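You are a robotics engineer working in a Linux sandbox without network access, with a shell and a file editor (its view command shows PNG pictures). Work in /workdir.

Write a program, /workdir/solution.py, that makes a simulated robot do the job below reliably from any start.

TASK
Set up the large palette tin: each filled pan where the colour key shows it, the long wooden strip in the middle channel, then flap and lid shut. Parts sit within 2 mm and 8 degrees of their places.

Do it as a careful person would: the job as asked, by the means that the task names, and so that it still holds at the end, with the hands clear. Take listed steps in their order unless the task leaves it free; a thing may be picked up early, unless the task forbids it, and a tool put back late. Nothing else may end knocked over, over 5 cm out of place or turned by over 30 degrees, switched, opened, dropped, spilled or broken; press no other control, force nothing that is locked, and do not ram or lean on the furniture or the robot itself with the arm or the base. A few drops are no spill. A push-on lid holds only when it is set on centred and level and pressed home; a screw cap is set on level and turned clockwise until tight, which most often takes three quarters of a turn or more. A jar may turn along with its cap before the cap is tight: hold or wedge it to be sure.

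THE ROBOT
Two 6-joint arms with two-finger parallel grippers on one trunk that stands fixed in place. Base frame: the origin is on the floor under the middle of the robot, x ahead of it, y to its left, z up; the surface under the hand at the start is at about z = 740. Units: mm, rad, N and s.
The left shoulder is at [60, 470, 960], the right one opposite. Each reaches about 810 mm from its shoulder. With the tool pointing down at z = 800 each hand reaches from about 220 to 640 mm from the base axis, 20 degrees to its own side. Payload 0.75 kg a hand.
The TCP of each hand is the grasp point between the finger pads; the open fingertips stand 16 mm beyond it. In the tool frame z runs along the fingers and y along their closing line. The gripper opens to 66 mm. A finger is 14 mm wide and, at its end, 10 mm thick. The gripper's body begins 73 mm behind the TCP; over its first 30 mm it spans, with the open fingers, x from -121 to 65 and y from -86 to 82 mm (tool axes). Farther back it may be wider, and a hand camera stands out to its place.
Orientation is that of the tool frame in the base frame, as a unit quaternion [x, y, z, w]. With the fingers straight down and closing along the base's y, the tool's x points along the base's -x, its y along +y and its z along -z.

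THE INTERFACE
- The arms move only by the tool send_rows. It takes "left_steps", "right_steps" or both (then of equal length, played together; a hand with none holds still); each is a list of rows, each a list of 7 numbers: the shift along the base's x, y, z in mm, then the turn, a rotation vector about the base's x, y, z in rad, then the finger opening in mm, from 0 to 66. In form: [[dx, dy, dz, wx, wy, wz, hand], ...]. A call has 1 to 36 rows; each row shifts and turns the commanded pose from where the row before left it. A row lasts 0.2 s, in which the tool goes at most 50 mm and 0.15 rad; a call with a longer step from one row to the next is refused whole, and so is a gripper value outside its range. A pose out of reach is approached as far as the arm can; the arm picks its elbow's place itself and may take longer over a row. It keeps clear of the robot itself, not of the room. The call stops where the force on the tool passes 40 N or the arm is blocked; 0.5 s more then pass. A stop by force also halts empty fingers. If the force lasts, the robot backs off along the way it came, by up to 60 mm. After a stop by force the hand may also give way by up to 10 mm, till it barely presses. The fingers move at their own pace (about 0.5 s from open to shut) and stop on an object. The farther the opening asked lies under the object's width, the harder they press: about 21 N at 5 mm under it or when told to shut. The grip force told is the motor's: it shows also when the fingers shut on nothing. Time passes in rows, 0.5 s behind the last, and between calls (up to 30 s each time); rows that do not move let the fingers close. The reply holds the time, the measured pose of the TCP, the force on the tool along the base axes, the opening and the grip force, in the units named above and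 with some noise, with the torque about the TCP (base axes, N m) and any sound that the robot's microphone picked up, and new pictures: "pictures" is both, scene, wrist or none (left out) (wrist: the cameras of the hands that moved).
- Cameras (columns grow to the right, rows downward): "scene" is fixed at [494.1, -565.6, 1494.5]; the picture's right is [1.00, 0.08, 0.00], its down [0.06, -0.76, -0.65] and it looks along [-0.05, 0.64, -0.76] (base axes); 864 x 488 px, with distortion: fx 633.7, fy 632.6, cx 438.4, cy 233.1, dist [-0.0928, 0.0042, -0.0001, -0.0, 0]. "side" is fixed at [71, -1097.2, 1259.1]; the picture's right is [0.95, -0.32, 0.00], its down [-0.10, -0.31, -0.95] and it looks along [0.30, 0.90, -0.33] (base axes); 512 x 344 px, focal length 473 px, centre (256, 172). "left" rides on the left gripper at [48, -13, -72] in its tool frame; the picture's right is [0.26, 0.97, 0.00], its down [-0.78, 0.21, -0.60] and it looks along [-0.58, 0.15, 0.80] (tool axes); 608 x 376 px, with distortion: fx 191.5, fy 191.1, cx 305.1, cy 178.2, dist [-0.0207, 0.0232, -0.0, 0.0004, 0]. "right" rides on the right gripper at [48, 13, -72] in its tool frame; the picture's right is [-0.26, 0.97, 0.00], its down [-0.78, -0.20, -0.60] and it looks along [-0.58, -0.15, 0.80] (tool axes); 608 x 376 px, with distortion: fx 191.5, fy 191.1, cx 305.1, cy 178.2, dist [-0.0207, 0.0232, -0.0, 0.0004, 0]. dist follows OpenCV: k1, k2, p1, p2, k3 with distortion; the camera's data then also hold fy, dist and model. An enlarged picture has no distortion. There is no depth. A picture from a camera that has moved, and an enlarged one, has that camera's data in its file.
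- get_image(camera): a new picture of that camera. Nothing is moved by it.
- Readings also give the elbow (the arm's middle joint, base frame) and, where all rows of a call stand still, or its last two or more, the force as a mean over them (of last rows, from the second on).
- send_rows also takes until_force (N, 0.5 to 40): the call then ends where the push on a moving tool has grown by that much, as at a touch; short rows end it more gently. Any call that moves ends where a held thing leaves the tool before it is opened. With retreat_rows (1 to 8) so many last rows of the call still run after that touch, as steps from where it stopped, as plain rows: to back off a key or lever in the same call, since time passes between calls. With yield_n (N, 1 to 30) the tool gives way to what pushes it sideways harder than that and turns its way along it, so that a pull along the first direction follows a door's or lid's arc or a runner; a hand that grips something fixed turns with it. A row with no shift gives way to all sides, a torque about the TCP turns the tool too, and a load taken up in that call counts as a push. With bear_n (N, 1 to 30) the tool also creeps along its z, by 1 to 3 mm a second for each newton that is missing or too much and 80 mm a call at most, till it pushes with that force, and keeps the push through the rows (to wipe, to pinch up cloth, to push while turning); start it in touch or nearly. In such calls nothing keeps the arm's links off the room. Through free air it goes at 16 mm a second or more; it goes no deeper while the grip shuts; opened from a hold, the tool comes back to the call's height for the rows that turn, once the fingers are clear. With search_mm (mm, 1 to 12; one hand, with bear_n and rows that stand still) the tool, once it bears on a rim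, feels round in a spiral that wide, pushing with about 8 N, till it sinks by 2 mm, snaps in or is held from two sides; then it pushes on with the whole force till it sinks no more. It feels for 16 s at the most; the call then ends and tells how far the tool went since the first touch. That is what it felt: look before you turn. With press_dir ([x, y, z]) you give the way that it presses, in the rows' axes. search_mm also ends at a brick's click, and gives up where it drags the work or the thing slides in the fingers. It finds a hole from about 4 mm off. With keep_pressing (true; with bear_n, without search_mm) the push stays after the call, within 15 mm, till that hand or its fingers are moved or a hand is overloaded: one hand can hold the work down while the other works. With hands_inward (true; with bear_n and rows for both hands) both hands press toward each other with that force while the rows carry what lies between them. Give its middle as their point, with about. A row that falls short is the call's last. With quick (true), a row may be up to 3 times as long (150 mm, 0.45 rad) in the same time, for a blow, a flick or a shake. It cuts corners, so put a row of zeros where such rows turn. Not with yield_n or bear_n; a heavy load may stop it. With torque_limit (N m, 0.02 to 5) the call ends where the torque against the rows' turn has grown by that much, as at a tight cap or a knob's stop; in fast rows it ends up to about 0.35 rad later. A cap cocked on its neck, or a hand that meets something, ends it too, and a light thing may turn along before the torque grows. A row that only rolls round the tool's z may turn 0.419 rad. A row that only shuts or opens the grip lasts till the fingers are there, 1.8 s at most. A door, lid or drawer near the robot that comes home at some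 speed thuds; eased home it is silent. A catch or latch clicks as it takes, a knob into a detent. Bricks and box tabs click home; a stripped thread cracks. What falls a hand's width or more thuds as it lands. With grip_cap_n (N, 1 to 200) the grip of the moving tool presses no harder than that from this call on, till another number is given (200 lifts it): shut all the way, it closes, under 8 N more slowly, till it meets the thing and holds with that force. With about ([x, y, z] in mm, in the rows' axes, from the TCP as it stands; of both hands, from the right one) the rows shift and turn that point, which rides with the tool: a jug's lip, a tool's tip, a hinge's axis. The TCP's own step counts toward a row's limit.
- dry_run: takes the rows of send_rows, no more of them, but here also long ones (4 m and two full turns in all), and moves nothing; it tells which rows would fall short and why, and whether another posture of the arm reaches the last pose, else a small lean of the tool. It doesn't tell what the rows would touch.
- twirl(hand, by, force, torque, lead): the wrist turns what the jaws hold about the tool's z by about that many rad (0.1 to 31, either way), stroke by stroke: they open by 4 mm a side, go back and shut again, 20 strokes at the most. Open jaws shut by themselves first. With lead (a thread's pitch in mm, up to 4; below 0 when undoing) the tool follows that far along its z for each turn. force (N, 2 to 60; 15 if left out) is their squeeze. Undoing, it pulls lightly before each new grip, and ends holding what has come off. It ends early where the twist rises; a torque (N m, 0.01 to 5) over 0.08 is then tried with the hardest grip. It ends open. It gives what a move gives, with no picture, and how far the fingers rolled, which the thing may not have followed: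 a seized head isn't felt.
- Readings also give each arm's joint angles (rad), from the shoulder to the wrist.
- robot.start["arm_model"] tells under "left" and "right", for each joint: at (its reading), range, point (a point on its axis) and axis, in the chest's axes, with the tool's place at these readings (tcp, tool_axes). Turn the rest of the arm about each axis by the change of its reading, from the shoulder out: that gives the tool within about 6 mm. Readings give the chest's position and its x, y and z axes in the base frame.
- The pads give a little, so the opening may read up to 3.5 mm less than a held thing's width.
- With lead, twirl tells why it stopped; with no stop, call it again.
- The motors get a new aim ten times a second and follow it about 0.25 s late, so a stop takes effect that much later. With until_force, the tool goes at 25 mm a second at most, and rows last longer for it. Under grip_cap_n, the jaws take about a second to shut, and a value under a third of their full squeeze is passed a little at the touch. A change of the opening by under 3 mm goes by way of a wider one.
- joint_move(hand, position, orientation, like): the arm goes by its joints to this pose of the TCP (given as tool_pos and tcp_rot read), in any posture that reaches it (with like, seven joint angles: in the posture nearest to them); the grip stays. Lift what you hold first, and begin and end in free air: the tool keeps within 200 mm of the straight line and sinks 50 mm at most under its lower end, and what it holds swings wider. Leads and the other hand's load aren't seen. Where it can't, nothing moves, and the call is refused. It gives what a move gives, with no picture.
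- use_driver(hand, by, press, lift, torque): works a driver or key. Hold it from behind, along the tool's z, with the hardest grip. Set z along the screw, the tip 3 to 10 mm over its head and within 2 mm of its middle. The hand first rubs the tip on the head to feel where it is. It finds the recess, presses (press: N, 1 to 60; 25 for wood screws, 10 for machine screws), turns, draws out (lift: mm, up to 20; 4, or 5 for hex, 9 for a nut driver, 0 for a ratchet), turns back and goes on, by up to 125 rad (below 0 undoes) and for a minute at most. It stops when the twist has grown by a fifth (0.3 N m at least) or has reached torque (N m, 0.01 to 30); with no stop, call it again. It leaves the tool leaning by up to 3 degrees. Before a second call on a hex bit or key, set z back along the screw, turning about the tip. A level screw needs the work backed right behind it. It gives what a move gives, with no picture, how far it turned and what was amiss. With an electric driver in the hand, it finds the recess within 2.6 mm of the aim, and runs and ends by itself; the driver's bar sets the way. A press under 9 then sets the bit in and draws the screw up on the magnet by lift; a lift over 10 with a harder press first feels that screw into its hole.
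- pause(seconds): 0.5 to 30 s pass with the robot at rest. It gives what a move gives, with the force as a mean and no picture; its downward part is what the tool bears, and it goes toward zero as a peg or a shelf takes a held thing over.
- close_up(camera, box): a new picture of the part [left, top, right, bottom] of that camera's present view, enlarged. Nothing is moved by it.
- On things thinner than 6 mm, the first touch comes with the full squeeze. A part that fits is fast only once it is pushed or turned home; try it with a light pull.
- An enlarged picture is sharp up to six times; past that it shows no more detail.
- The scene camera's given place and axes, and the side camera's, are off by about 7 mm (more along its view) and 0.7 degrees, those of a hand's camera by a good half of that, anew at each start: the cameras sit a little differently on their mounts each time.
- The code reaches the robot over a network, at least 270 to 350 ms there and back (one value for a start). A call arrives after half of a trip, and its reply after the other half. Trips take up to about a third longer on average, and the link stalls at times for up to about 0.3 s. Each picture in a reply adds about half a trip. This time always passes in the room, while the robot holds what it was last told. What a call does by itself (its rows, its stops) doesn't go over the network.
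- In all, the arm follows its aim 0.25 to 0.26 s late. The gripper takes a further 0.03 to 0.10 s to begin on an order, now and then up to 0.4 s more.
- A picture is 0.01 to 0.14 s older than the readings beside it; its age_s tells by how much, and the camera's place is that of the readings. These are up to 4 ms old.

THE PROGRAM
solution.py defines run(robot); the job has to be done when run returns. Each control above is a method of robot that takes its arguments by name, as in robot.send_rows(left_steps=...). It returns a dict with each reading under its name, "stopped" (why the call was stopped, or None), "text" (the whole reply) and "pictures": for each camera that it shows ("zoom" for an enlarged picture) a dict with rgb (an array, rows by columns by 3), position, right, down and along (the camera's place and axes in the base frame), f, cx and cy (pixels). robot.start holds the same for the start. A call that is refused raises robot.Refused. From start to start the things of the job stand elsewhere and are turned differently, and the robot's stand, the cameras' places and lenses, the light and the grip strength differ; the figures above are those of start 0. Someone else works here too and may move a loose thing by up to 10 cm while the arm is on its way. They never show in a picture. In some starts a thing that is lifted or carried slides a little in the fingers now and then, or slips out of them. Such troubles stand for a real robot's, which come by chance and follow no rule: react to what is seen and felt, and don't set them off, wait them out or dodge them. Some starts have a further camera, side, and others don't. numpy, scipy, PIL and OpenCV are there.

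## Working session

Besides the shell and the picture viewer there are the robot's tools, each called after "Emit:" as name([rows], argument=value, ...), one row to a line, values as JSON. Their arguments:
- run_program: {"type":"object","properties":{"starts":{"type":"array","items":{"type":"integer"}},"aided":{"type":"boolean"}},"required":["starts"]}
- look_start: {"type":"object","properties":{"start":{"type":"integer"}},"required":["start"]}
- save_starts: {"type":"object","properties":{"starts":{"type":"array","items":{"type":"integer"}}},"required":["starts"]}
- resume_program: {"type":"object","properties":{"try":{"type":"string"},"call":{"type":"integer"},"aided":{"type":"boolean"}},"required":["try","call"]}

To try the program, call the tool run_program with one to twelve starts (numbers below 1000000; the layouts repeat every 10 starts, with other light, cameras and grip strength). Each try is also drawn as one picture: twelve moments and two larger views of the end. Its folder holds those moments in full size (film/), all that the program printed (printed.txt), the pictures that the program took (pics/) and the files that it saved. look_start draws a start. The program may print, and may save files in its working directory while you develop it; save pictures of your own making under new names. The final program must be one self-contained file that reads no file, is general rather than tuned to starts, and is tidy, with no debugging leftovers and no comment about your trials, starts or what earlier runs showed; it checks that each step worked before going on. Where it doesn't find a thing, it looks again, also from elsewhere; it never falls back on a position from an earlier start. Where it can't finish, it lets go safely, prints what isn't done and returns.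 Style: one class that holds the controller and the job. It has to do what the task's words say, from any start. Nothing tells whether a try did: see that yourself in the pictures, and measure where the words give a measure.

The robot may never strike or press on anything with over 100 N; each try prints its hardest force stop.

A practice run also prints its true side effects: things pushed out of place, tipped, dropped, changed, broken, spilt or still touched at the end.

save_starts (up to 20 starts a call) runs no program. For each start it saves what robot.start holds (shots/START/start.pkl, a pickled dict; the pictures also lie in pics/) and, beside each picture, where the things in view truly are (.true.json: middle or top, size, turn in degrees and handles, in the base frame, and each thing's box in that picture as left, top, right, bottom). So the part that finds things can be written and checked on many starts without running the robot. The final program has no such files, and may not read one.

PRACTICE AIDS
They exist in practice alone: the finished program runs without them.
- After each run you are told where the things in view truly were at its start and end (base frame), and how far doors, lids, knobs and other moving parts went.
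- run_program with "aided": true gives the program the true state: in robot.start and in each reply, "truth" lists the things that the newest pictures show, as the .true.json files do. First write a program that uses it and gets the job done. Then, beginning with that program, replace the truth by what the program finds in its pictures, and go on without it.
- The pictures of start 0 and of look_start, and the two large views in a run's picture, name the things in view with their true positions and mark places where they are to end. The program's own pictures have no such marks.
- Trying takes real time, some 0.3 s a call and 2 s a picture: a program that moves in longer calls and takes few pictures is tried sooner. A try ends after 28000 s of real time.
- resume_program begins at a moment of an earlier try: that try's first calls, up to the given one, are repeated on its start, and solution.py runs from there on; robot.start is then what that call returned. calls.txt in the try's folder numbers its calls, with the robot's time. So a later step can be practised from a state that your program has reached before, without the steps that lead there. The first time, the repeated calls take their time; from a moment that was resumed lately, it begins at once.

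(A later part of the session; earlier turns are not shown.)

```bash
cd /workdir; cat src/p3_models.py
```

```text
# The tin's frame: origin on the table under its middle, x toward the open lid, z up (mm).
FLOOR, RIM, PITCH, ROW = 2.3, 16.0, 21.53, 25.0
SLOTS = [flat_pose(x, k * PITCH, FLOOR, 0) for x in (-ROW, ROW) for k in range(3, -4, -1)]
SEATS = {**dict(enumerate(SLOTS)), "strip": flat_pose(0, 0, FLOOR, 0)}
SWATCHES = np.array([(x, k * 19.88, 8.2) for x in (89.25, 131.4) for k in range(3, -4, -1)])
# Half sizes of the loose parts. Their frames lie in the middle of their undersides, x across the tin.
PAN, STRIP, PART_HEIGHT = (15.0, 9.5), (7.5, 74.0), 10.0
# Hinged leaves as they lie open: hinge (x, z), the side they lie on, and the corners of their boxes.
LEAVES = {
    "flap": SimpleNamespace(hinge=(-49.0, 17.0), side=-1, low=(-145, -78.6, 16.2), high=(-49, 78.6, 17.3)),
    "lid": SimpleNamespace(hinge=(52.4, 16.0), side=1, low=(52.7, -83, 7.3), high=(157.6, 83, 16)),
}
# A leaf's angle is zero as it lies open; these are its angles standing by itself and lying shut.
UPRIGHT, SHUT = np.radians(96), np.pi
# The middle between the fingers' ends, in the tool frame: of the pads, which touch, and of the tips, which show.
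FINGERTIP, FINGER_POINT = np.array([0.3, 0.0, 15.4]), np.array([2.7, 0.0, 17.5])
PAD_HALF_WIDTH, PAD_THICKNESS = 7.0, 10.3
# A finger's sections: from and to how far behind its end, half its width and its thickness there.
FINGER_SECTIONS = ((0, 18, PAD_HALF_WIDTH, PAD_THICKNESS), (18, 36, 14, 16), (36, 60, 22, 26))


def swing(name, angle):
    """The motion, in the tin's frame, of a leaf that is raised by an angle from lying open."""
    leaf = LEAVES[name]
    hinge = pose(position=(leaf.hinge[0], 0, leaf.hinge[1]))
    return hinge @ pose(ry(-leaf.side * angle)) @ inverse(hinge)


def part_box(t, half):
    return t, np.array([-half[0], -half[1], 0]), np.array([*half, PART_HEIGHT])


def room_over(t, half, z):
    """The box over a part from this height up."""
    return t, np.array([-half[0], -half[1], z]), np.array([*half, 45])


def moved(t, boxes):
    return [(t @ box, low, high) for box, low, high in boxes]


def corners(box):
    t, low, high = box
    return apply(t, list(product(*zip(low, high))))


def distance_to(box, points):
    """How near the nearest of these points is to a box, along the box's axes."""
    t, low, high = box
    local = (points - t[:3, 3]) @ t[:3, :3]
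    return np.maximum(low - local, local - high).max(axis=1).min(initial=np.inf)


def separation(these, those):
    """How far the nearest of these boxes is from those, along the best parting axis; below zero they overlap."""
    def stacked(boxes):
        t, low, high = (np.array(column, float) for column in zip(*boxes))
        axes = t[:, :3, :3].transpose(0, 2, 1)
        return t[:, :3, 3] + np.einsum("ni,nij->nj", (low + high) / 2, axes), axes, (high - low) / 2

    (a, a_axes, a_half), (b, b_axes, b_half) = stacked(these), stacked(those)
    rough = (np.abs(a[:, None] - b) - np.einsum("ni,nij->nj", a_half, np.abs(a_axes))[:, None]
             - np.einsum("ni,nij->nj", b_half, np.abs(b_axes))).max(axis=2)
    i, j = np.nonzero(rough <= max(rough.min(), 12))
    crossed = np.cross(a_axes[i, :, None], b_axes[j, None]).reshape(-1, 9, 3)
    sizes = np.linalg.norm(crossed, axis=2, keepdims=True)
    ways = np.concatenate([a_axes[i], b_axes[j], np.where(sizes > 1e-6, crossed / (sizes + 1e-12), UP)], axis=1)
    spans = np.concatenate([a_axes[i] * a_half[i, :, None], b_axes[j] * b_half[j, :, None]], axis=1)
    gaps = np.abs(np.einsum("nki,ni->nk", ways, a[i] - b[j])) - np.abs(ways @ spans.transpose(0, 2, 1)).sum(axis=2)
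    return gaps.max(axis=1).min()


def body_model(step=3.0):
    """The edges of the tin's two ends, outside."""
    edges = np.concatenate([faced(outline(51.85, 83, 8, 16, step), 1), faced(outline(51.95, 83.1, 8, 15.75, step), -1)])
    return edges[np.abs(edges[:, 2, 1]) > 0.6]


def tray_model(step=3.0):
    """The edges inside the tin: its walls, the lid's hinge, and the feet of the ribs round the places."""
    walls = np.concatenate([faced(flipped(outline(50.3, 81.4, 6.1, 14.85, step)), -1),
                            faced(flipped(outline(49.9, 81.05, 6.1, 15.05, step)), 1)])
    rows = [walls[walls[:, 2, 0] > -0.6]]
    for s in (-1, 1):
        for y in (np.arange(6) - 2.5) * 23.88:
            rows.append(segment((52.33 + s * 1.12, y - 4, 16.1), (52.33 + s * 1.12, y + 4, 16.1), (s, 0, 0), step))
            rows.append(segment((52, y + s * 6.18, 16.1), (52.6, y + s * 6.18, 16.1), (0, s, 0), step))
        for x, y, _ in (slot[:3, 3] for slot in SLOTS):
            rib, rail, channel = y + s * 9.61, x + s * 15.07, np.sign(x) * 7.6
            rows.append(segment((x - 13, rib, 2.45), (x + 13, rib, 2.45), (0, -s, 0), step, (0, -s, 0)))
            rows.append(segment((rail, y - 8, 2.45), (rail, y + 8, 2.45), (-s, 0, 0), step, (-s, 0, 0)))
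            if s * x > 0:
                rows.append(segment((channel, y - 8, 2.45), (channel, y + 8, 2.45), (-s, 0, 0), step, (-s, 0, 0)))
    return np.concatenate(rows)


def leaf_models(step=3.0):
    """The edges of the leaves that can be told as they lie flat, by name and angle."""
    flap, shut = outline(48, 78.6, 8.8, 17.1, step, -97), outline(48, 78.6, 8.8, 17.9, step, -1)
    flap = [flap[flap[:, 0, 0] < -58]]
    for start, end in ((-69, -60), (-30, 30), (60, 69)):
        flap.append(segment((-48.9, start, 17.1), (-48.9, end, 17.1), (-1, 0, 0), step))
    lid = np.concatenate([faced(outline(52.5, 83.1, 8.4, 15.9, step, 105.15), 1),
                          faced(outline(52.65, 83.3, 8.4, 15, step, 105.15), -1)])
    lid = [lid[lid[:, 0, 0] > 55]]
    for s, (x, y, z) in product((-1, 1), SWATCHES):
        lid.append(segment((x + s * 12.5, y - 7, z), (x + s * 12.5, y + 7, z), (s, 0, 0), 2 * step))
        lid.append(segment((x - 10, y + s * 8.76, z), (x + 10, y + s * 8.76, z), (0, s, 0), 2 * step))
    shut = [shut[shut[:, 0, 0] > 42], faced(shut[np.abs(shut[:, 0, 0]) < 40], -1),
            segment((-51.9, -72, 16), (-51.9, 72, 16), (1, 0, 0), step)]
    return {("flap", 0.0): np.concatenate(flap), ("flap", SHUT): np.concatenate(shut),
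            ("lid", 0.0): np.concatenate(lid)}


def straight(edges):
    return edges[np.abs(edges[:, 2]).max(axis=1) > 0.99]


def pan_model(inside=True, shaded=False, step=1.0):
    """A pan's edges: the outside of its white rim and, if its paint stands out from that, the inside.

    In the shade of the hand, its rim is darker than the side that shows.
    """
    near = faced(outline(15, 9.5, 1.5, 9.8, step), -1)
    edges = [faced(outline(14.9, 9.4, 1.5, 10, step), 1), flipped(near) if shaded else near]
    if inside:
        edges += [faced(flipped(outline(13.75, 8.25, 1.2, 9.6, step)), -1),
                  faced(flipped(outline(13.85, 8.35, 1.2, 10, step)), 1)]
    return straight(np.concatenate(edges))


def strip_model():
    """The outline of the strip's top and the foot of the sides that show, more closely set along its ends."""
    sides, ends = (np.concatenate([outline(*STRIP, 0.8, 9.9, step), faced(outline(*STRIP, 0.8, 0.1, step), -1)])
                   for step in (2.0, 0.7))
    return np.concatenate([sides[np.abs(sides[:, 2, 0]) > 0.99], ends[np.abs(ends[:, 2, 1]) > 0.99]])


def box_model(half, taper=0.0):
    """The borders of the six faces of a part whose sides draw in by so much toward its bottom."""
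    edges = []
    for quarters in ((0, 0, 0), (2, 0, 0), (1, 0, 0), (-1, 0, 0), (0, 1, 0), (0, -1, 0)):
        turn = rot(np.multiply(quarters, np.pi / 2))
        x, y, z = (*half, PART_HEIGHT / 2) @ np.abs(turn)
        edges.append(placed(pose(turn, (0, 0, PART_HEIGHT / 2)), outline(x - 0.15, y - 0.15, 1.2, z - 0.15, 1.0)))
    edges = straight(np.concatenate(edges))
    edges[:, 0, :2] *= 1 - taper * (1 - edges[:, 0, 2:] / PART_HEIGHT) / half
    edges[:, 2:, 2] += taper / PART_HEIGHT * np.linalg.norm(edges[:, 2:, :2], axis=2) * (1, -1)
    return edges


def lying(half, turn):
    """The pose of a part that rests so turned, in the frame of the level spot under its middle."""
    height = np.abs(turn[2]) @ (*half, PART_HEIGHT / 2)
    return pose(turn, (0, 0, height)) @ pose(position=(0, 0, -PART_HEIGHT / 2))


def tumbled(t):
    """Whether a part at this pose lies on a side or on its face."""
    return t[2, 2] < 0.5


def finger_model(gap):
    """The open fingers' silhouettes as the hand's own camera sees them, in the tool frame."""
    rows = []
    for s in (-1, 1):
        def at(x, y, back):
            return FINGER_POINT + (x, s * (gap / 2 + 0.25 + y), -back)
        rows += [segment(at(5.37, 1.71, 1), at(9.74, 10.63, 22), (0, s, 0), 1.0),
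                 segment(at(4.2, 0, 0), at(-4.2, 0, 0), (0, -s, 0), 0.8),
                 segment(at(-5.37, 0.04, 1), at(-9.74, 0.88, 22), (0, -s, 0), 1.0)]
    return np.concatenate(rows)


def finger_points(gap, backs):
    """Corners of each finger's cross-sections at these distances from its end, in the tool frame."""
    return np.array([[FINGER_POINT + (x * min(5.2 + 0.3 * back, 22), s * (gap / 2 + y * (1.5 + 0.43 * back)), -back)
                      for back in backs for x in (-1, 1) for y in (0, 1)] for s in (-1, 1)])


def finger_boxes(t, gap):
    """The room that the fingers take up, with the tool at this pose."""
    return [(t, FINGERTIP + (-wide, gap / 2 if s > 0 else -gap / 2 - thick, -back),
             FINGERTIP + (wide, gap / 2 + thick if s > 0 else -gap / 2, -front))
            for front, back, wide, thick in FINGER_SECTIONS for s in (-1, 1)]


def tray(low, high, wall, floor):
    """The boxes of a tray's four walls and its floor."""
    (x, y, z), (u, v, w) = low, high
    return [(np.eye(4), np.array(a), np.array(b)) for a, b in (
        (low, (x + wall, v, w)), (low, (u, y + wall, w)), ((u - wall, y, z), high), ((x, v - wall, z), high),
        (low, (u, v, floor)))]


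BODY_EDGES, TRAY_EDGES, LEAF_EDGES = body_model(), tray_model(), leaf_models()
PART_EDGES = {PAN: pan_model(), STRIP: strip_model()}
WHITE_PAN, HELD_WHITE_PAN = pan_model(inside=False), pan_model(shaded=True)
BOX_EDGES = {PAN: box_model(PAN, taper=0.8), STRIP: box_model(STRIP)}
# The wrong ways in which a part can lie, on its face first.
TUMBLES = {PAN: [lying(PAN, rot((a * np.pi / 2, 0, 0))) for a in (2, 1, -1)]
           + [lying(PAN, rz(np.pi / 2) @ ry(a * np.pi / 2)) for a in (1, -1)],
           STRIP: [lying(STRIP, ry(a * np.pi / 2)) for a in (2, 1)]}
RIMS = {half: np.concatenate([outline(*half, 0.5, z, 6)[:, 0] for z in (0, PART_HEIGHT)]) for half in (PAN, STRIP)}
TIN_BODY = (np.eye(4), np.array([-52, -83, 0]), np.array([52, 83, RIM]))
*TIN_WALLS, TIN_RIBS = tray(*TIN_BODY[1:], 2, 6.5)
LID_TRAY = tray(LEAVES["lid"].low, LEAVES["lid"].high, 1.5, 8.0)
# Points on the gripper's body: the finger rail, its housing, the camera, the box opposite to it, the wrist.
BODY = np.concatenate([segment((x, y * s, z), (u, v * s, w), UP, 11)[:, 0]
                       for s in (-1, 1) for (x, y, z), (u, v, w) in (
    ((24, 0, -73), (24, 90, -73)), ((-24, 0, -73), (-24, 90, -73)), ((-29, 85, -73), (29, 85, -73)),
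    ((24, 85, -70), (24, 85, -105)), ((-24, 85, -70), (-24, 85, -105)), ((30, 55, -73), (37, 15, -73)),
    ((-30, 55, -73), (-37, 15, -73)), ((46, 24, -60), (68, 24, -77)), ((50, 0, -63), (50, 24, -63)),
    ((64, 0, -74), (64, 24, -74)), ((64, 24, -74), (45, 45, -215)), ((-111, 24, -74), (-50, 20, -108)),
    ((-106, 0, -77), (-106, 24, -77)), ((-106, 24, -77), (-127, 24, -123)), ((-125, 24, -118), (-45, 45, -215)))])


def body_clear(t, boxes, margin=0):
    """Whether the gripper's body, with the tool at this pose, keeps off those of the boxes that stand up."""
    body = apply(t, BODY)
    return all(distance_to(box, body) > max(7, margin) for box in boxes if abs(box[0][2, 2]) < 0.95)


def cover(view, points, margin):
    """Mark the outline of these points as not to be measured."""
    p = in_camera(view, points)
    pixels = view.f * p[:, :2] / np.maximum(p[:, 2:], 1) + view.centre
    hull = cv2.convexHull(np.clip(pixels, -5000, 5000).round().astype(np.int32))
    cv2.fillConvexPoly(view.free, hull, 0)
    cv2.polylines(view.free, [hull], True, 0, max(1, round(2 * margin * view.f / 100)))


def top_view(view, z, centre, half, scale):
    """The picture laid out on a level plane (scale mm a pixel; x along columns, y along rows), and its mask."""
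    steps = np.arange(-half, half + scale / 2, scale)
    x, y = np.meshgrid(centre[0] + steps, centre[1] + steps)
    points = np.dstack([x, y, np.full_like(x, z)])
    shrink = scale * view.f / np.linalg.norm(view.camera[:3, 3] - (*centre[:2], z))
    image = cv2.GaussianBlur(view.rgb, (0, 0), 0.4 * shrink) if shrink > 1.5 else view.rgb
    return SimpleNamespace(rgb=sample(image, project(view, points)), valid=in_sight(view, points), x=x, y=y, z=z,
                           scale=scale)


def peaks(rating, count):
    """The rows and columns of the highest peaks above zero."""
    cells = np.argwhere((rating > 0) & (rating >= cv2.dilate(rating, np.ones((9, 9)))))
    return cells[np.argsort(-rating[tuple(cells.T)])[:count]]


def best_places(top, layers, score, angles, count, apart):
    """The best (score, level pose) of a pattern in a top view.

    score(band) rates every place, where band(layer, x, y, half_x, half_y) is the mean of a layer over a
    rectangle in the pattern's own frame.
    """
    size = top.x.shape[0]
    middle, found = (size - 1) / 2, []
    for angle in angles:
        warp = cv2.getRotationMatrix2D((middle, middle), np.degrees(angle), 1)
        turned = [cv2.warpAffine(layer.astype(np.float32), warp, (size, size)) for layer in layers]
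        means = {}

        def band(layer, x, y, half_x, half_y):
            key = (layer, 2 * round(half_x / top.scale) + 1, 2 * round(half_y / top.scale) + 1)
            if key not in means:
                means[key] = cv2.blur(turned[layer], key[1:], borderType=cv2.BORDER_CONSTANT)
            shift = np.float32([[1, 0, -x / top.scale], [0, 1, -y / top.scale]])
            return cv2.warpAffine(means[key], shift, (size, size))

        rating = score(band)
        for row, column in peaks(rating, count):
            offset = rz(angle) @ (column - middle, row - middle, 0) * top.scale
            found.append((rating[row, column], top.x.mean() + offset[0], top.y.mean() + offset[1], angle))
    kept = []
    for rating, x, y, angle in sorted(found, reverse=True):
        if len(kept) < count and all(np.hypot(x - t[0, 3], y - t[1, 3]) > apart for _, t in kept):
            kept.append((rating, flat_pose(x, y, top.z, angle)))
    return kept


def tin_places(top):
    """Likely places of the open tin: white flap, grey tray and the lid's two bands of colours."""
    pale = np.log(top.rgb.min(axis=2) + 20)
    colour = (top.rgb.max(axis=2) - top.rgb.min(axis=2)) / (top.rgb.max(axis=2) + 20)

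    def score(band):
        def mean(layer, *rectangle):
            return band(layer, *rectangle) / np.maximum(band(2, *rectangle), 0.05)
        flap, tray = (-97, 0, 42, 72), (0, 0, 46, 76)
< truncated lines 292-307 >
...gb.min(axis=2) + 20), cv2.erode(top.valid.astype(np.uint8), np.ones((3, 3)))
    slope_y, slope_x = np.gradient(cv2.GaussianBlur(pale, (0, 0), 0.6)) * valid
    turned = [t @ flat_pose(0, 0, 0, yaw) for yaw in np.arange(-turn, turn + 0.01, 0.022)]
    ratings = np.zeros((len(turned), 2 * span + 1, 2 * span + 1))
    for t, rating in zip(turned, ratings):
        points, _, bright, _ = placed(t, edges).transpose(1, 0, 2)
        points = eye + (points - eye) * (top.z - eye[2]) / (points[:, 2:] - eye[2])
        cells = np.round((points[:, :2] - (top.x[0, 0], top.y[0, 0])) / scale).astype(int)
        for (column, row), (u, v, _) in zip(cells, bright):
            window = np.s_[row - span:row + span + 1, column - span:column + span + 1]
            rating += np.clip(u * slope_x[window] + v * slope_y[window], -0.04, 0.1)
    return [shifted(turned[ratings[:, row, column].argmax()], scale * np.array([column - span, row - span, 0]))
            for row, column in peaks(ratings.max(axis=0), 3)]


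def pan_places(top):
    """Likely places of pans: a white rim that stands out on all four sides."""
    pale = np.log(top.rgb.min(axis=2) + 20)

    def score(band):
        weakest, outward = np.inf, 0
        for x, y, half_x, half_y in ((1, 0, 0, 6), (-1, 0, 0, 6), (0, 1, 10, 0), (0, -1, 10, 0)):
            inner, rim, outer = (band(0, x * (14.4 + d), y * (8.9 + d), half_x, half_y) for d in (-2.5, 0, 2.5))
            weakest = np.minimum(weakest, rim - np.minimum(inner, outer))
            outward = outward + (rim - outer) / 4
        return (band(1, 0, 0, 15, 10) > 0.97) * (np.minimum(weakest, outward) - 0.06)

    return best_places(top, [pale, top.valid], score, np.radians(np.arange(0, 180, 7.5)), 30, 12)


def wooden(rgb):
    red, green, blue = np.moveaxis(rgb + 10, -1, 0)
    return (red > 1.3 * blue) & (green > 0.6 * red) & (green < 0.92 * red)


def strip_places(top):
    """Likely places of the strip: a bar of wood's colour with none round it, partly out of sight if need be."""
    wood = wooden(top.rgb) & top.valid

    def score(band):
        inside = np.minimum.reduce([band(1, 0, y, 5, 11) for y in (-60, -30, 0, 30, 60)])
        beside = band(0, 20, 0, 2, 70) + band(0, -20, 0, 2, 70) + band(0, 0, 87, 5, 3) + band(0, 0, -87, 5, 3)
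        return inside - 2 * beside + 0.6 * band(0, 0, 0, 9, 78) - 0.8

    return best_places(top, [wood, wood | ~top.valid], score, np.radians(np.arange(0, 180, 3)), 3, 20)


def paint_places(top, wanted):
    """Likely places of a pan with paint of this tint, whatever it lies on."""
    pale = top.rgb.min(axis=2)
    white = top.rgb[pale >= np.percentile(pale, 97)].mean(axis=0) + 1
    likeness = np.exp(-np.linalg.norm(tint(top.rgb, white) - wanted, axis=2) / 25) * top.valid

    def score(band):
        around = [band(0, *side) for side in ((17, 0, 1, 7), (-17, 0, 1, 7), (0, 11.5, 12, 1), (0, -11.5, 12, 1))]
        return np.minimum(band(0, 6, 0, 6, 6), band(0, -6, 0, 6, 6)) - sum(around) / 4

    return best_places(top, [likeness], score, np.radians(np.arange(0, 180, 10)), 4, 8)


def colour_at(view, t, half_x, half_y):
    """Median colour of a flat patch round a pose, or None if it is out of sight."""
    x, y = np.meshgrid(np.linspace(-half_x, half_x, 15), np.linspace(-half_y, half_y, 15))
    points = apply(t, np.dstack([x, y, 0 * x]))
    free = in_sight(view, points)
    return np.median(sample(view.rgb, project(view, points))[free], axis=0) if free.mean() > 0.5 else None


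def tint(colour, white):
    """A paint's colour against a white beside it, in CIE Lab with lightness weighted down."""
    share = np.clip(0.9 * colour / white, 0, 1).astype(np.float32)
    return cv2.cvtColor(share.reshape(1, -1, 3), cv2.COLOR_RGB2Lab).reshape(share.shape) * (0.7, 1, 1)


def pan_tint(view, t):
    """The tint of the paint in a pan at this pose, or None if it is out of sight."""
    paint = colour_at(view, t @ pose(position=(0, 0, 9.4)), 10.5, 5.5)
    rim = apply(t, outline(14.4, 8.9, 1.2, PART_HEIGHT, 1.0)[None, :, 0])
    whites = sample(view.rgb, project(view, rim))[in_sight(view, rim)]
    if paint is None or len(whites) < 20 or t[:3, 2] @ unit(view.camera[:3, 3] - t[:3, 3]) < 0.25:
        return None
    return tint(paint, whites[np.argsort(whites.min(axis=1))[len(whites) * 2 // 3:]].mean(axis=0))


def whitish(thing):
    """Whether a part is a pan whose paint hardly differs from its rim."""
    return thing.half == PAN and thing.tint[0] - np.hypot(*thing.tint[1:]) > 46


def resembles(view, fit, thing):
    """Whether a fit is clear enough to be this part, and of its colour as far as that shows.

    Much else is white, so a white pan has to stand out well.
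    """
    if thing.half == STRIP:
        colour = colour_at(view, fit.pose @ pose(position=(0, 0, PART_HEIGHT)), 4, 60)
        return fit.share > 0.6 and (colour is None or wooden(colour))
    if tumbled(fit.pose):
        return fit.share > 0.4
    colour = pan_tint(view, fit.pose)
    return (fit.share > 0.6 and (fit.score > 0.36 * fit.seen or not whitish(thing))
            and (colour is None or np.linalg.norm(colour - thing.tint) < SAME_TINT))


def fit_part(views, thing, guess, spread, reaches, boxes=(), white=WHITE_PAN):
    """Fit a pan or the strip, which these boxes may partly hide. Of a tumbled one, only the silhouette counts."""
    def edges_from(eye):
        if not tumbled(guess):
            return showing(white if whitish(thing) else PART_EDGES[thing.half], eye, near)
        return silhouette(BOX_EDGES[thing.half], eye, near)

    near = [box for box in moved(inverse(guess), boxes) if distance_to(box, RIMS[thing.half]) < 25]
    if tumbled(guess):
        spread = (np.reshape(spread, (2, 3)) @ np.abs(guess[:3, :3])).ravel()
    return fit_pose(views, edges_from, guess, spread, reaches, "pale" if thing.half == PAN else "warm")


def fit_held_pan(view, tool, pan):
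    """Fit a pan between the fingers, where it may have slid or tipped."""
    pivot, along = pose(position=FINGERTIP), np.abs(pan.hold[0, :3]).round()
    spread = np.r_[(1, 1, 2) + 2 * along, 0.08 + 0.12 * along[1], 0.08 + 0.12 * along[0], 0.04]
    guesses = [tool @ pivot @ pose(ry(pitch), (x, 0, 0)) @ inverse(pivot) @ pan.hold
               for pitch, x in product((0, 0.2, -0.2), (0, 3, -3))]
    return best_fit((fit_part([view], pan, guess, spread, (2.5, 1.5, 0.8, 0.6), white=HELD_WHITE_PAN)
                     for guess in guesses), guesses[0])


def fit_held_strip(view, tool, strip):
    """Fit the strip between the fingers. It is taken to have sunk or tipped only if that fits far better."""
    def best(pitches, slides, spread):
        guesses = [tool @ strip.hold @ pivot @ pose(rot((pitch, 0, 0)), (0, y, 0))
                   for pitch, y in product(pitches, slides)]
        return best_fit((fit_pose([view], lambda eye: silhouette(edges, eye), guess, spread, (2.5, 1.5, 0.8, 0.6),
                                  "warm") for guess in guesses), guesses[0])

    pivot = pose(position=(0, apply(inverse(strip.hold), FINGERTIP)[1], PART_HEIGHT - 3))
    edges = placed(inverse(pivot), BOX_EDGES[STRIP])
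    level = best([0], (0, 3, -3, 6, -6), (1, 2, 0.1, 0.002, 0.005, 0.02))
    tipped = best((0, 0.06, -0.06, 0.14, -0.14), (0, 3, -3), (1, 3, 2, 0.1, 0.005, 0.02))
    fit = tipped if tipped.score > 1.15 * level.score else level
    fit.pose = fit.pose @ inverse(pivot)
    return fit


def paint_shown(views, t, wanted):
    """How clearly these views show a tint (above zero) or bare plastic (below) where a pan at a pose has its paint.

    Lightness counts for little, since a pan's sides lie in shade.
    """
    def apart(a, b):
        return np.linalg.norm((a - b) * (0.2, 1, 1))

    tints = [pan_tint(view, t) for view in views]
    return sum(apart(colour, WHITE) - apart(colour, wanted) for colour in tints if colour is not None)


def fit_tumbled(views, thing, point, boxes):
    """The pose of a part that lies on a side or on its face on the table round a point, or None.

    Where the views don't tell on which side its paint is, that is taken to face as it last did.
    """
    def likelihood(t):
        return paint_shown(views, t, thing.tint) + 8 * t[:2, 2] @ thing.pose[:2, 2] if half == PAN else t[2, 2]

    def share(fit):
        return np.mean([fit_part([view], thing, fit.pose, (2, 2, 1, 0.02, 0.02, 0.05), (2, 1, 0.7), boxes).share
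                        for view in views])

    half, beside = thing.half, SimpleNamespace(**{**vars(views[0]), "free": views[0].free.copy()})
    for box in boxes:
        cover(beside, corners(box), 0)
    eye, top, fits = beside.camera[:3, 3], top_view(beside, point[2], point, 60 + half[1], 1.0), []
    for (_, t), tumble in product(paint_places(top, WHITE) if half == PAN else strip_places(top), TUMBLES[half]):
        height = 1.5 * apply(tumble, (0, 0, PART_HEIGHT / 2))[2]
        x, y, _ = eye + (t[:3, 3] - eye) * (TABLE + height - eye[2]) / (top.z - eye[2])
        for turn in (0, 0.3, -0.3) if half == PAN else (0,):
            fit = fit_part(views, thing, flat_pose(x, y, TABLE, yaw_of(t) + turn) @ tumble,
                           (5, 5, 2, 0.01, 0.01, 0.3), (5, 3, 2, 1.5), boxes)
            level = fit.pose @ inverse(tumble)
            fit.pose = flat_pose(*level[:2, 3], TABLE, yaw_of(level)) @ tumble
            if fit.share > 0.35 and fit.count > 50 and separation([part_box(fit.pose, half)], boxes) > -3:
                fits.append(fit)
    fit = max(fits, key=share, default=None)
    if fit is None or share(fit) < 0.65:
        return None
    t = max(fit.pose, fit.pose @ TUMBLES[half][0], key=likelihood)
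    return t if tumbled(t) else None


def share_met(view, t, edges):
    """The share of these edges that a view shows, with their object at a pose."""
    return fit_pose([view], lambda eye: showing(edges, eye), t, (0.5, 0.5, 0.5, 0.002, 0.002, 0.002), (1, 0.6)).share


def standing_angle(view, tin, name):
    """The angle at which the outline of a standing leaf meets the most edges in a view."""
    leaf = LEAVES[name]
    (near, _, _), (far, side, _) = leaf.low, leaf.high
    rim = np.concatenate([outline((far - near) / 2, side, 8.5, z, 4, (near + far) / 2)
                          for z in (leaf.low[2], leaf.high[2])])
    rim = rim[np.abs(rim[:, 0, 0] - leaf.hinge[0]) > 15]

    def score(angle):
        usable, _, _, slopes = edge_slopes(view, placed(tin @ swing(name, angle), rim), 2, "pale")
        met = np.minimum(np.abs(slopes).max(axis=1) / 0.06, 1)[usable].sum() / max(usable.sum(), 30)
        return met - 0.5 * (angle - np.pi / 2) ** 2

    return max(np.radians(np.arange(55, 126, 1.5)), key=score)


def square(t, half_x, half_y):
    """The corners of a rectangle round a pose."""
    return apply(t, [(x, y, 0) for x in (-half_x, half_x) for y in (-half_y, half_y)])


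# The cells of the map of the table.
GROUND_CELL = 4.0
GROUND = np.dstack(np.broadcast_arrays(*np.meshgrid(np.arange(150, 800, GROUND_CELL),
                                                    np.arange(-600, 600, GROUND_CELL)), TABLE))
# The middle of the part of a hand's picture that the fingers leave free.
SIGHT = unit((0, -0.55, 1))
# How far apart two measurements of one paint's tint may lie, and the tint of a pan's bare plastic.
SAME_TINT, WHITE = 30.0, tint(np.ones(3), 1)
# What the calibrated arm's model still misses in the camera's place (mm) and turn (rad).
WOBBLE = np.array([0.35, 0.35, 0.35, 0.002, 0.002, 0.002])


def grip(turn, lean, depth, along=0.0):
    """A part's pose in the tool frame, for a tool of this heading and lean whose pads reach so deep down it."""
    axes = tool_axes(turn, lean)
    middle = rz(turn) @ (along + 4 * np.sin(lean), 0, PART_HEIGHT - depth + PAD_HALF_WIDTH * abs(np.sin(lean)))
    return inverse(pose(axes, middle - axes @ FINGERTIP))


def both_ways(t):
    return t, t @ flat_pose(0, 0, 0, np.pi)


def straddle(name, way, angle, depth, least_gap, resting):
    """The tool's pose in the tin's frame, and its gap, with a leaf's side edge between the open fingers.

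    As resting goes from 0 to 1, the edge goes from midway between them to lying on the lower one.
    """
    leaf, turned = LEAVES[name], swing(name, angle)
    outward = leaf.side * swing(name, np.pi / 2 + way.roll * (angle - np.pi / 2))[:3, 0]
    along = way.flip * unit(outward - way.axis * (outward @ way.axis))
    axes = np.c_[along, np.cross(way.axis, along), way.axis]
    under, upper = (leaf.low[2], leaf.high[2])[::1 if angle < np.pi / 2 else -1]
    edge = apply(turned, (leaf.hinge[0] + leaf.side * way.radius, way.side * leaf.high[1], under))
    slab = np.stack(np.meshgrid(np.arange(-30, 31, 2), -way.side * np.arange(40), (0, upper - under)), axis=-1)
    x, y, z = (slab.reshape(-1, 3) @ turned[:3, :3].T @ axes).T
    upward = np.sign(axes[2, 1]) or 1
    between = upward * y[(z < depth) & (np.abs(x) < PAD_HALF_WIDTH + 0.3 * np.maximum(depth - z - 6, 0))]
    gap = max(least_gap, 4 * np.ceil((np.ptp(between) + 12 + 22 * max(0, abs(angle - np.pi / 2) - 0.4)) / 4))
    middle = between.min() + (resting * gap + (1 - resting) * np.ptp(between)) / 2
    return pose(axes, edge + axes @ ((0, upward * middle, depth) - FINGERTIP)), gap


def drawn_back(t, distance):
    """A pose of the tool, moved back along the fingers."""
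    return t @ pose(position=(0, 0, -distance))


def pinch(way, angle, tilt):
    """The tool's pose in the tin's frame with the lid's side wall between the pads, tilted about the hinge."""
    leaf = LEAVES["lid"]
    axes = rot((-way.side * way.lean, 0, 0)) @ ry(angle - tilt) @ tool_axes(way.heading, 0)
    lowest = SWATCHES[0, 2] + 1.5 + PAD_HALF_WIDTH * abs(axes[2, 0])
    tip = (leaf.hinge[0] + way.radius, way.side * (leaf.high[1] - 0.7), lowest)
    return swing("lid", angle) @ pose(axes, tip - axes @ FINGERTIP)


@cache
def grips(half, final):
    """Ways to hold a part, the plainest first: to seat it in the tin, or else just to move it.

    The strip is held so far forward that the hand's camera sees its end.
    """
    leans = (0, -7, 7, -14, 14, -20, 20, 26) + (() if final else (32, 38, 43))
    shares, best = (0, 0.25, -0.25, 0.5, -0.5), 0.0
    if half == STRIP:
        shares, best = (0.4, 0.55, 0.7) + (() if final else (0.2, 0, -0.3)), 0.4
    ways = [SimpleNamespace(hold=grip(turn, np.radians(lean), SHALLOW if final else DEEP, share * length), half=half,
                            width=2 * width, lean=lean, cost=(lean / 25) ** 2 + 6 * (share - best) ** 2)
            for turn, length, width in ((0, *half), (np.pi / 2, *half[::-1])) if 2 * width < OPEN
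            for lean in leans for share in shares]
    return sorted(ways, key=lambda way: way.cost)


def over(t):
    """The pose above this one at which the tool hovers."""
    return shifted(t, (0, 0, max(HOVER - t[2, 3], 20)))


def on_table(t):
    """Whether a part at this pose lies flat on the table."""
    return t[2, 3] < TABLE + 2 and t[2, 2] > 0.995
```

```bash
cd /workdir; cat exp/dev.py; grep -h "see_leaf" runs/0[23]*/dev.txt | awk '{print $4,$5}' | sort | uniq -c | sort -k2,2 -k3n; sed -n 1,98p src/p5_seeing.py
```

```text
import pickle, time as _time, traceback
np.set_printoptions(precision=1, suppress=True, linewidth=170)
LOG = []
_out = open('dev.txt', 'w')
_print = print
def print(*a): _print(*a, file=_out, flush=True)
_fit_pose = fit_pose


class Spy:
    def __init__(s, robot): s.now = None; s.r = robot; s.start = robot.start; s.Refused = robot.Refused; s.n = 0; s.truth = {}; s.last = None; s.take(robot.start)
    def take(s, r):
        if r.get('truth'): s.now = r['truth']
    def __getattr__(s, k):
        f = getattr(s.r, k)
        def g(**a):
            s.n += 1; r = f(**a); s.take(r); s.last = r
            if r.get('stopped') or 'out of reach' in r['text']: print('  !! call', s.n, k, r.get('stopped'), r['text'][:300].replace('\n', ' | '))
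            snd = [l for l in r['text'].split('\n') if 'sound' in l.lower() or 'heard' in l.lower()]
            if snd: print('  ~ call', s.n, snd)
            return r
        return g


class Dev(PaletteJob):
    def __init__(s, robot):
        super().__init__(Spy(robot))
    def say(s, *a): print(f"[{s.reading['time']:.0f}s #{s.robot.n}]", *a)
    def view_of(s, hand, points, margin=1.5):
        v = super().view_of(hand, points, margin); v.n = s.robot.n
        LOG.append(dict(n=v.n, hand=hand, motors=v.motors, state=s.state.copy(), gap=s.reading[hand + '_finger_gap'], angle=dict(s.angle),
                        seated=list(s.seated), held=s.held[hand] and dict(vars(s.held[hand])), truth=getattr(s.robot, 'now', None), points=np.array(points)))
        return v
    def dump(s):
        pickle.dump(dict(log=LOG, state=s.state, doubt=s.doubt, mount=s.nominal_mount, shoulder=s.shoulder, key=s.key, ground=s.ground.astype(np.float16), bare=s.bare,
                         loose=[vars(t) for t in s.loose], foot=s.card_foot), open('log.pkl', 'wb'))


def run(robot):
    job = DEV(robot)
    try: job.experiment()
    except Exception: print(traceback.format_exc()[-1500:]); _print('EXC')
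    finally: job.dump()
     70 flap 0
      1 flap 78
      3 flap 82
     21 flap 84
     31 flap 85
     11 flap 86
      3 flap 87
      3 flap 88
      1 flap 90
      1 flap 171
      1 flap 174
     33 flap 180
      7 lid 0
      1 lid 78
      1 lid 80
      1 lid 85
      1 lid 88
      4 lid 90
      5 lid 91
      9 lid 92
      6 lid 94
      5 lid 96
      2 lid 97
      1 lid 164
      1 lid 168
      6 lid 180

    # ---- Looking and calibrating ------------------------------------------------------------------

    def view_of(self, hand, points, margin=1.5):
        """An enlarged picture round these points from a hand's camera, with the fingers masked by a margin."""
        lens, camera = self.lens[hand], self.camera(hand)
        local = apply(inverse(camera), points)
        flat = local[:, :2] / np.maximum(local[:, 2:], 20)
        off_axis = np.minimum(np.sum(flat ** 2, axis=1, keepdims=True), 2.5)
        flat *= 1 + lens["dist"][0] * off_axis + lens["dist"][1] * off_axis ** 2
        pixels, size = lens["f"] * flat + (lens["cx"], lens["cy"]), np.array(lens["rgb"].shape[1::-1])
        lowest = 0.6 if margin else 0.74
        low, high = np.clip([pixels.min(axis=0), pixels.max(axis=0)], 0, size * (1, lowest))
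        half = size * np.clip(((high - low) / size).max() / 2, 1 / 12, lowest / 2 + 0.02)
        middle = np.clip((low + high) / 2, half, size - half)
        box = np.r_[middle - half, middle + half].round().astype(int).tolist()
        view = make_view(self.robot.close_up(camera=hand, box=box)["pictures"]["zoom"], camera)
        view.hand, view.motors = hand, self.motors(hand)
        for backs in ((0, 50), (50, 80)) if margin else ():
            for finger in finger_points(self.reading[hand + "_finger_gap"], backs):
                cover(view, apply(self.tool(hand), finger), margin)
        return view

    def look_from(self, hand, point, distance, heading, lean=0.0, unlike=()):
        """Take a hand's camera to see a point, as nearly from this distance, heading and lean as it can.

        The line of sight is to differ from those of the views in unlike.
        """
        options = product((1, 1.25, 1.6), (0, 0.3, -0.3, 0.6, -0.6, 1, -1, 1.6, -1.6), np.arange(-3, 7) * 0.14)
        boxes, mount = self.obstacles(), self.mount(hand)
        for far, turn, tip in sorted(options, key=lambda o: 2 * o[0] + abs(o[1]) + 1.5 * abs(o[2] - lean)):
            axes = tool_axes(heading + turn, tip)
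            t = pose(axes, point - axes @ apply(mount, far * distance * SIGHT))
            sight = unit(point - (t @ mount)[:3, 3])
            if (all(sight @ unit(point - view.camera[:3, 3]) < 0.88 for view in unlike)
                    and t[2, 3] > HOVER - 5 and self.reachable(hand, t) and self.room_clear(t, OPEN)
                    and self.things_clear(t, OPEN, boxes, 14, self.held[hand]) and self.travel(hand, t)):
                return True
        return False

    def sighting(self, view, fit, predict, wobble):
        """A fitted pose in the camera's frame, with predict(state) for what the calibration makes of it."""
        return SimpleNamespace(pose=inverse(view.camera) @ fit.pose, predict=predict,
                               used=np.r_[self.part(view.hand), np.arange(24, len(self.state))[-3:]],
                               noise=fit_noise(fit, view, wobble))

    def weigh(self, sighting):
        """How the prediction misses a sighting, in its axes, and how that changes with the calibration."""
        def miss(state):
            t = inverse(sighting.pose) @ sighting.predict(state)
            return np.r_[t[:3, 3], rotvec(t)]

        now, slope = miss(self.state), np.zeros((6, len(self.state)))
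        for i in sighting.used:
            slope[:, i] = (miss(self.state + 1e-5 * (np.arange(len(self.state)) == i)) - now) / 1e-5
        return now, slope

    def unsure(self, predict):
        """The doubt (mm and rad, its own axes) in a pose that the calibration predicts."""
        _, slope = self.weigh(SimpleNamespace(pose=predict(self.state), predict=predict, used=range(len(self.state))))
        return np.sqrt(np.diag(slope @ self.doubt @ slope.T))

    def surprise(self, sighting):
        miss, slope = self.weigh(sighting)
        return miss @ np.linalg.solve(slope @ self.doubt @ slope.T + sighting.noise, miss)

    def learn(self, sighting):
        """Fit the calibration anew to its first and its latest sightings."""
        self.sightings.append(sighting)
        del self.sightings[20:-20]
        prior = np.r_[ARM_DOUBT, ARM_DOUBT, np.tile((1e4, 1e4, 1e2), self.stands)] ** -2
        for _ in range(8):
            information, pull = np.diag(prior), -prior * self.state
            for seen in self.sightings:
                miss, slope = self.weigh(seen)
                weight = np.linalg.inv(seen.noise)
                weight /= 1 + miss @ weight @ miss / 40
                information += slope.T @ weight @ slope
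                pull -= slope.T @ weight @ miss
            self.doubt = np.linalg.inv(information)
            self.state = self.state + self.doubt @ pull
            if pull @ self.doubt @ pull < 2:
                break

    def find_fingers(self, hand):
        """Calibrate where the hand's camera sits, from the fingers' outlines. Returns whether they showed."""
        edges = finger_model(self.reading[hand + "_finger_gap"])
        view = self.view_of(hand, square(self.tool(hand) @ pose(position=(0, 0, 8)), 22, 50), margin=0)
        guess = view.camera @ inverse(self.nominal_mount[hand])
        fit = max((fit_pose([view], lambda eye: edges, guess @ pose(position=shift), ARM_DOUBT[6:],
                            (5, 3, 1.5, 0.7, 0.5), "lit") for shift in product((0, -6, 6), repeat=3)),
                  key=lambda fit: fit.count)
        if fit.share > 0.78:
            self.learn(self.sighting(view, fit, lambda state: inverse(self.mount(hand, state)), 0.3 * WOBBLE))
        return fit.share > 0.78

    # ---- Seeing the tin ---------------------------------------------------------------------------
```

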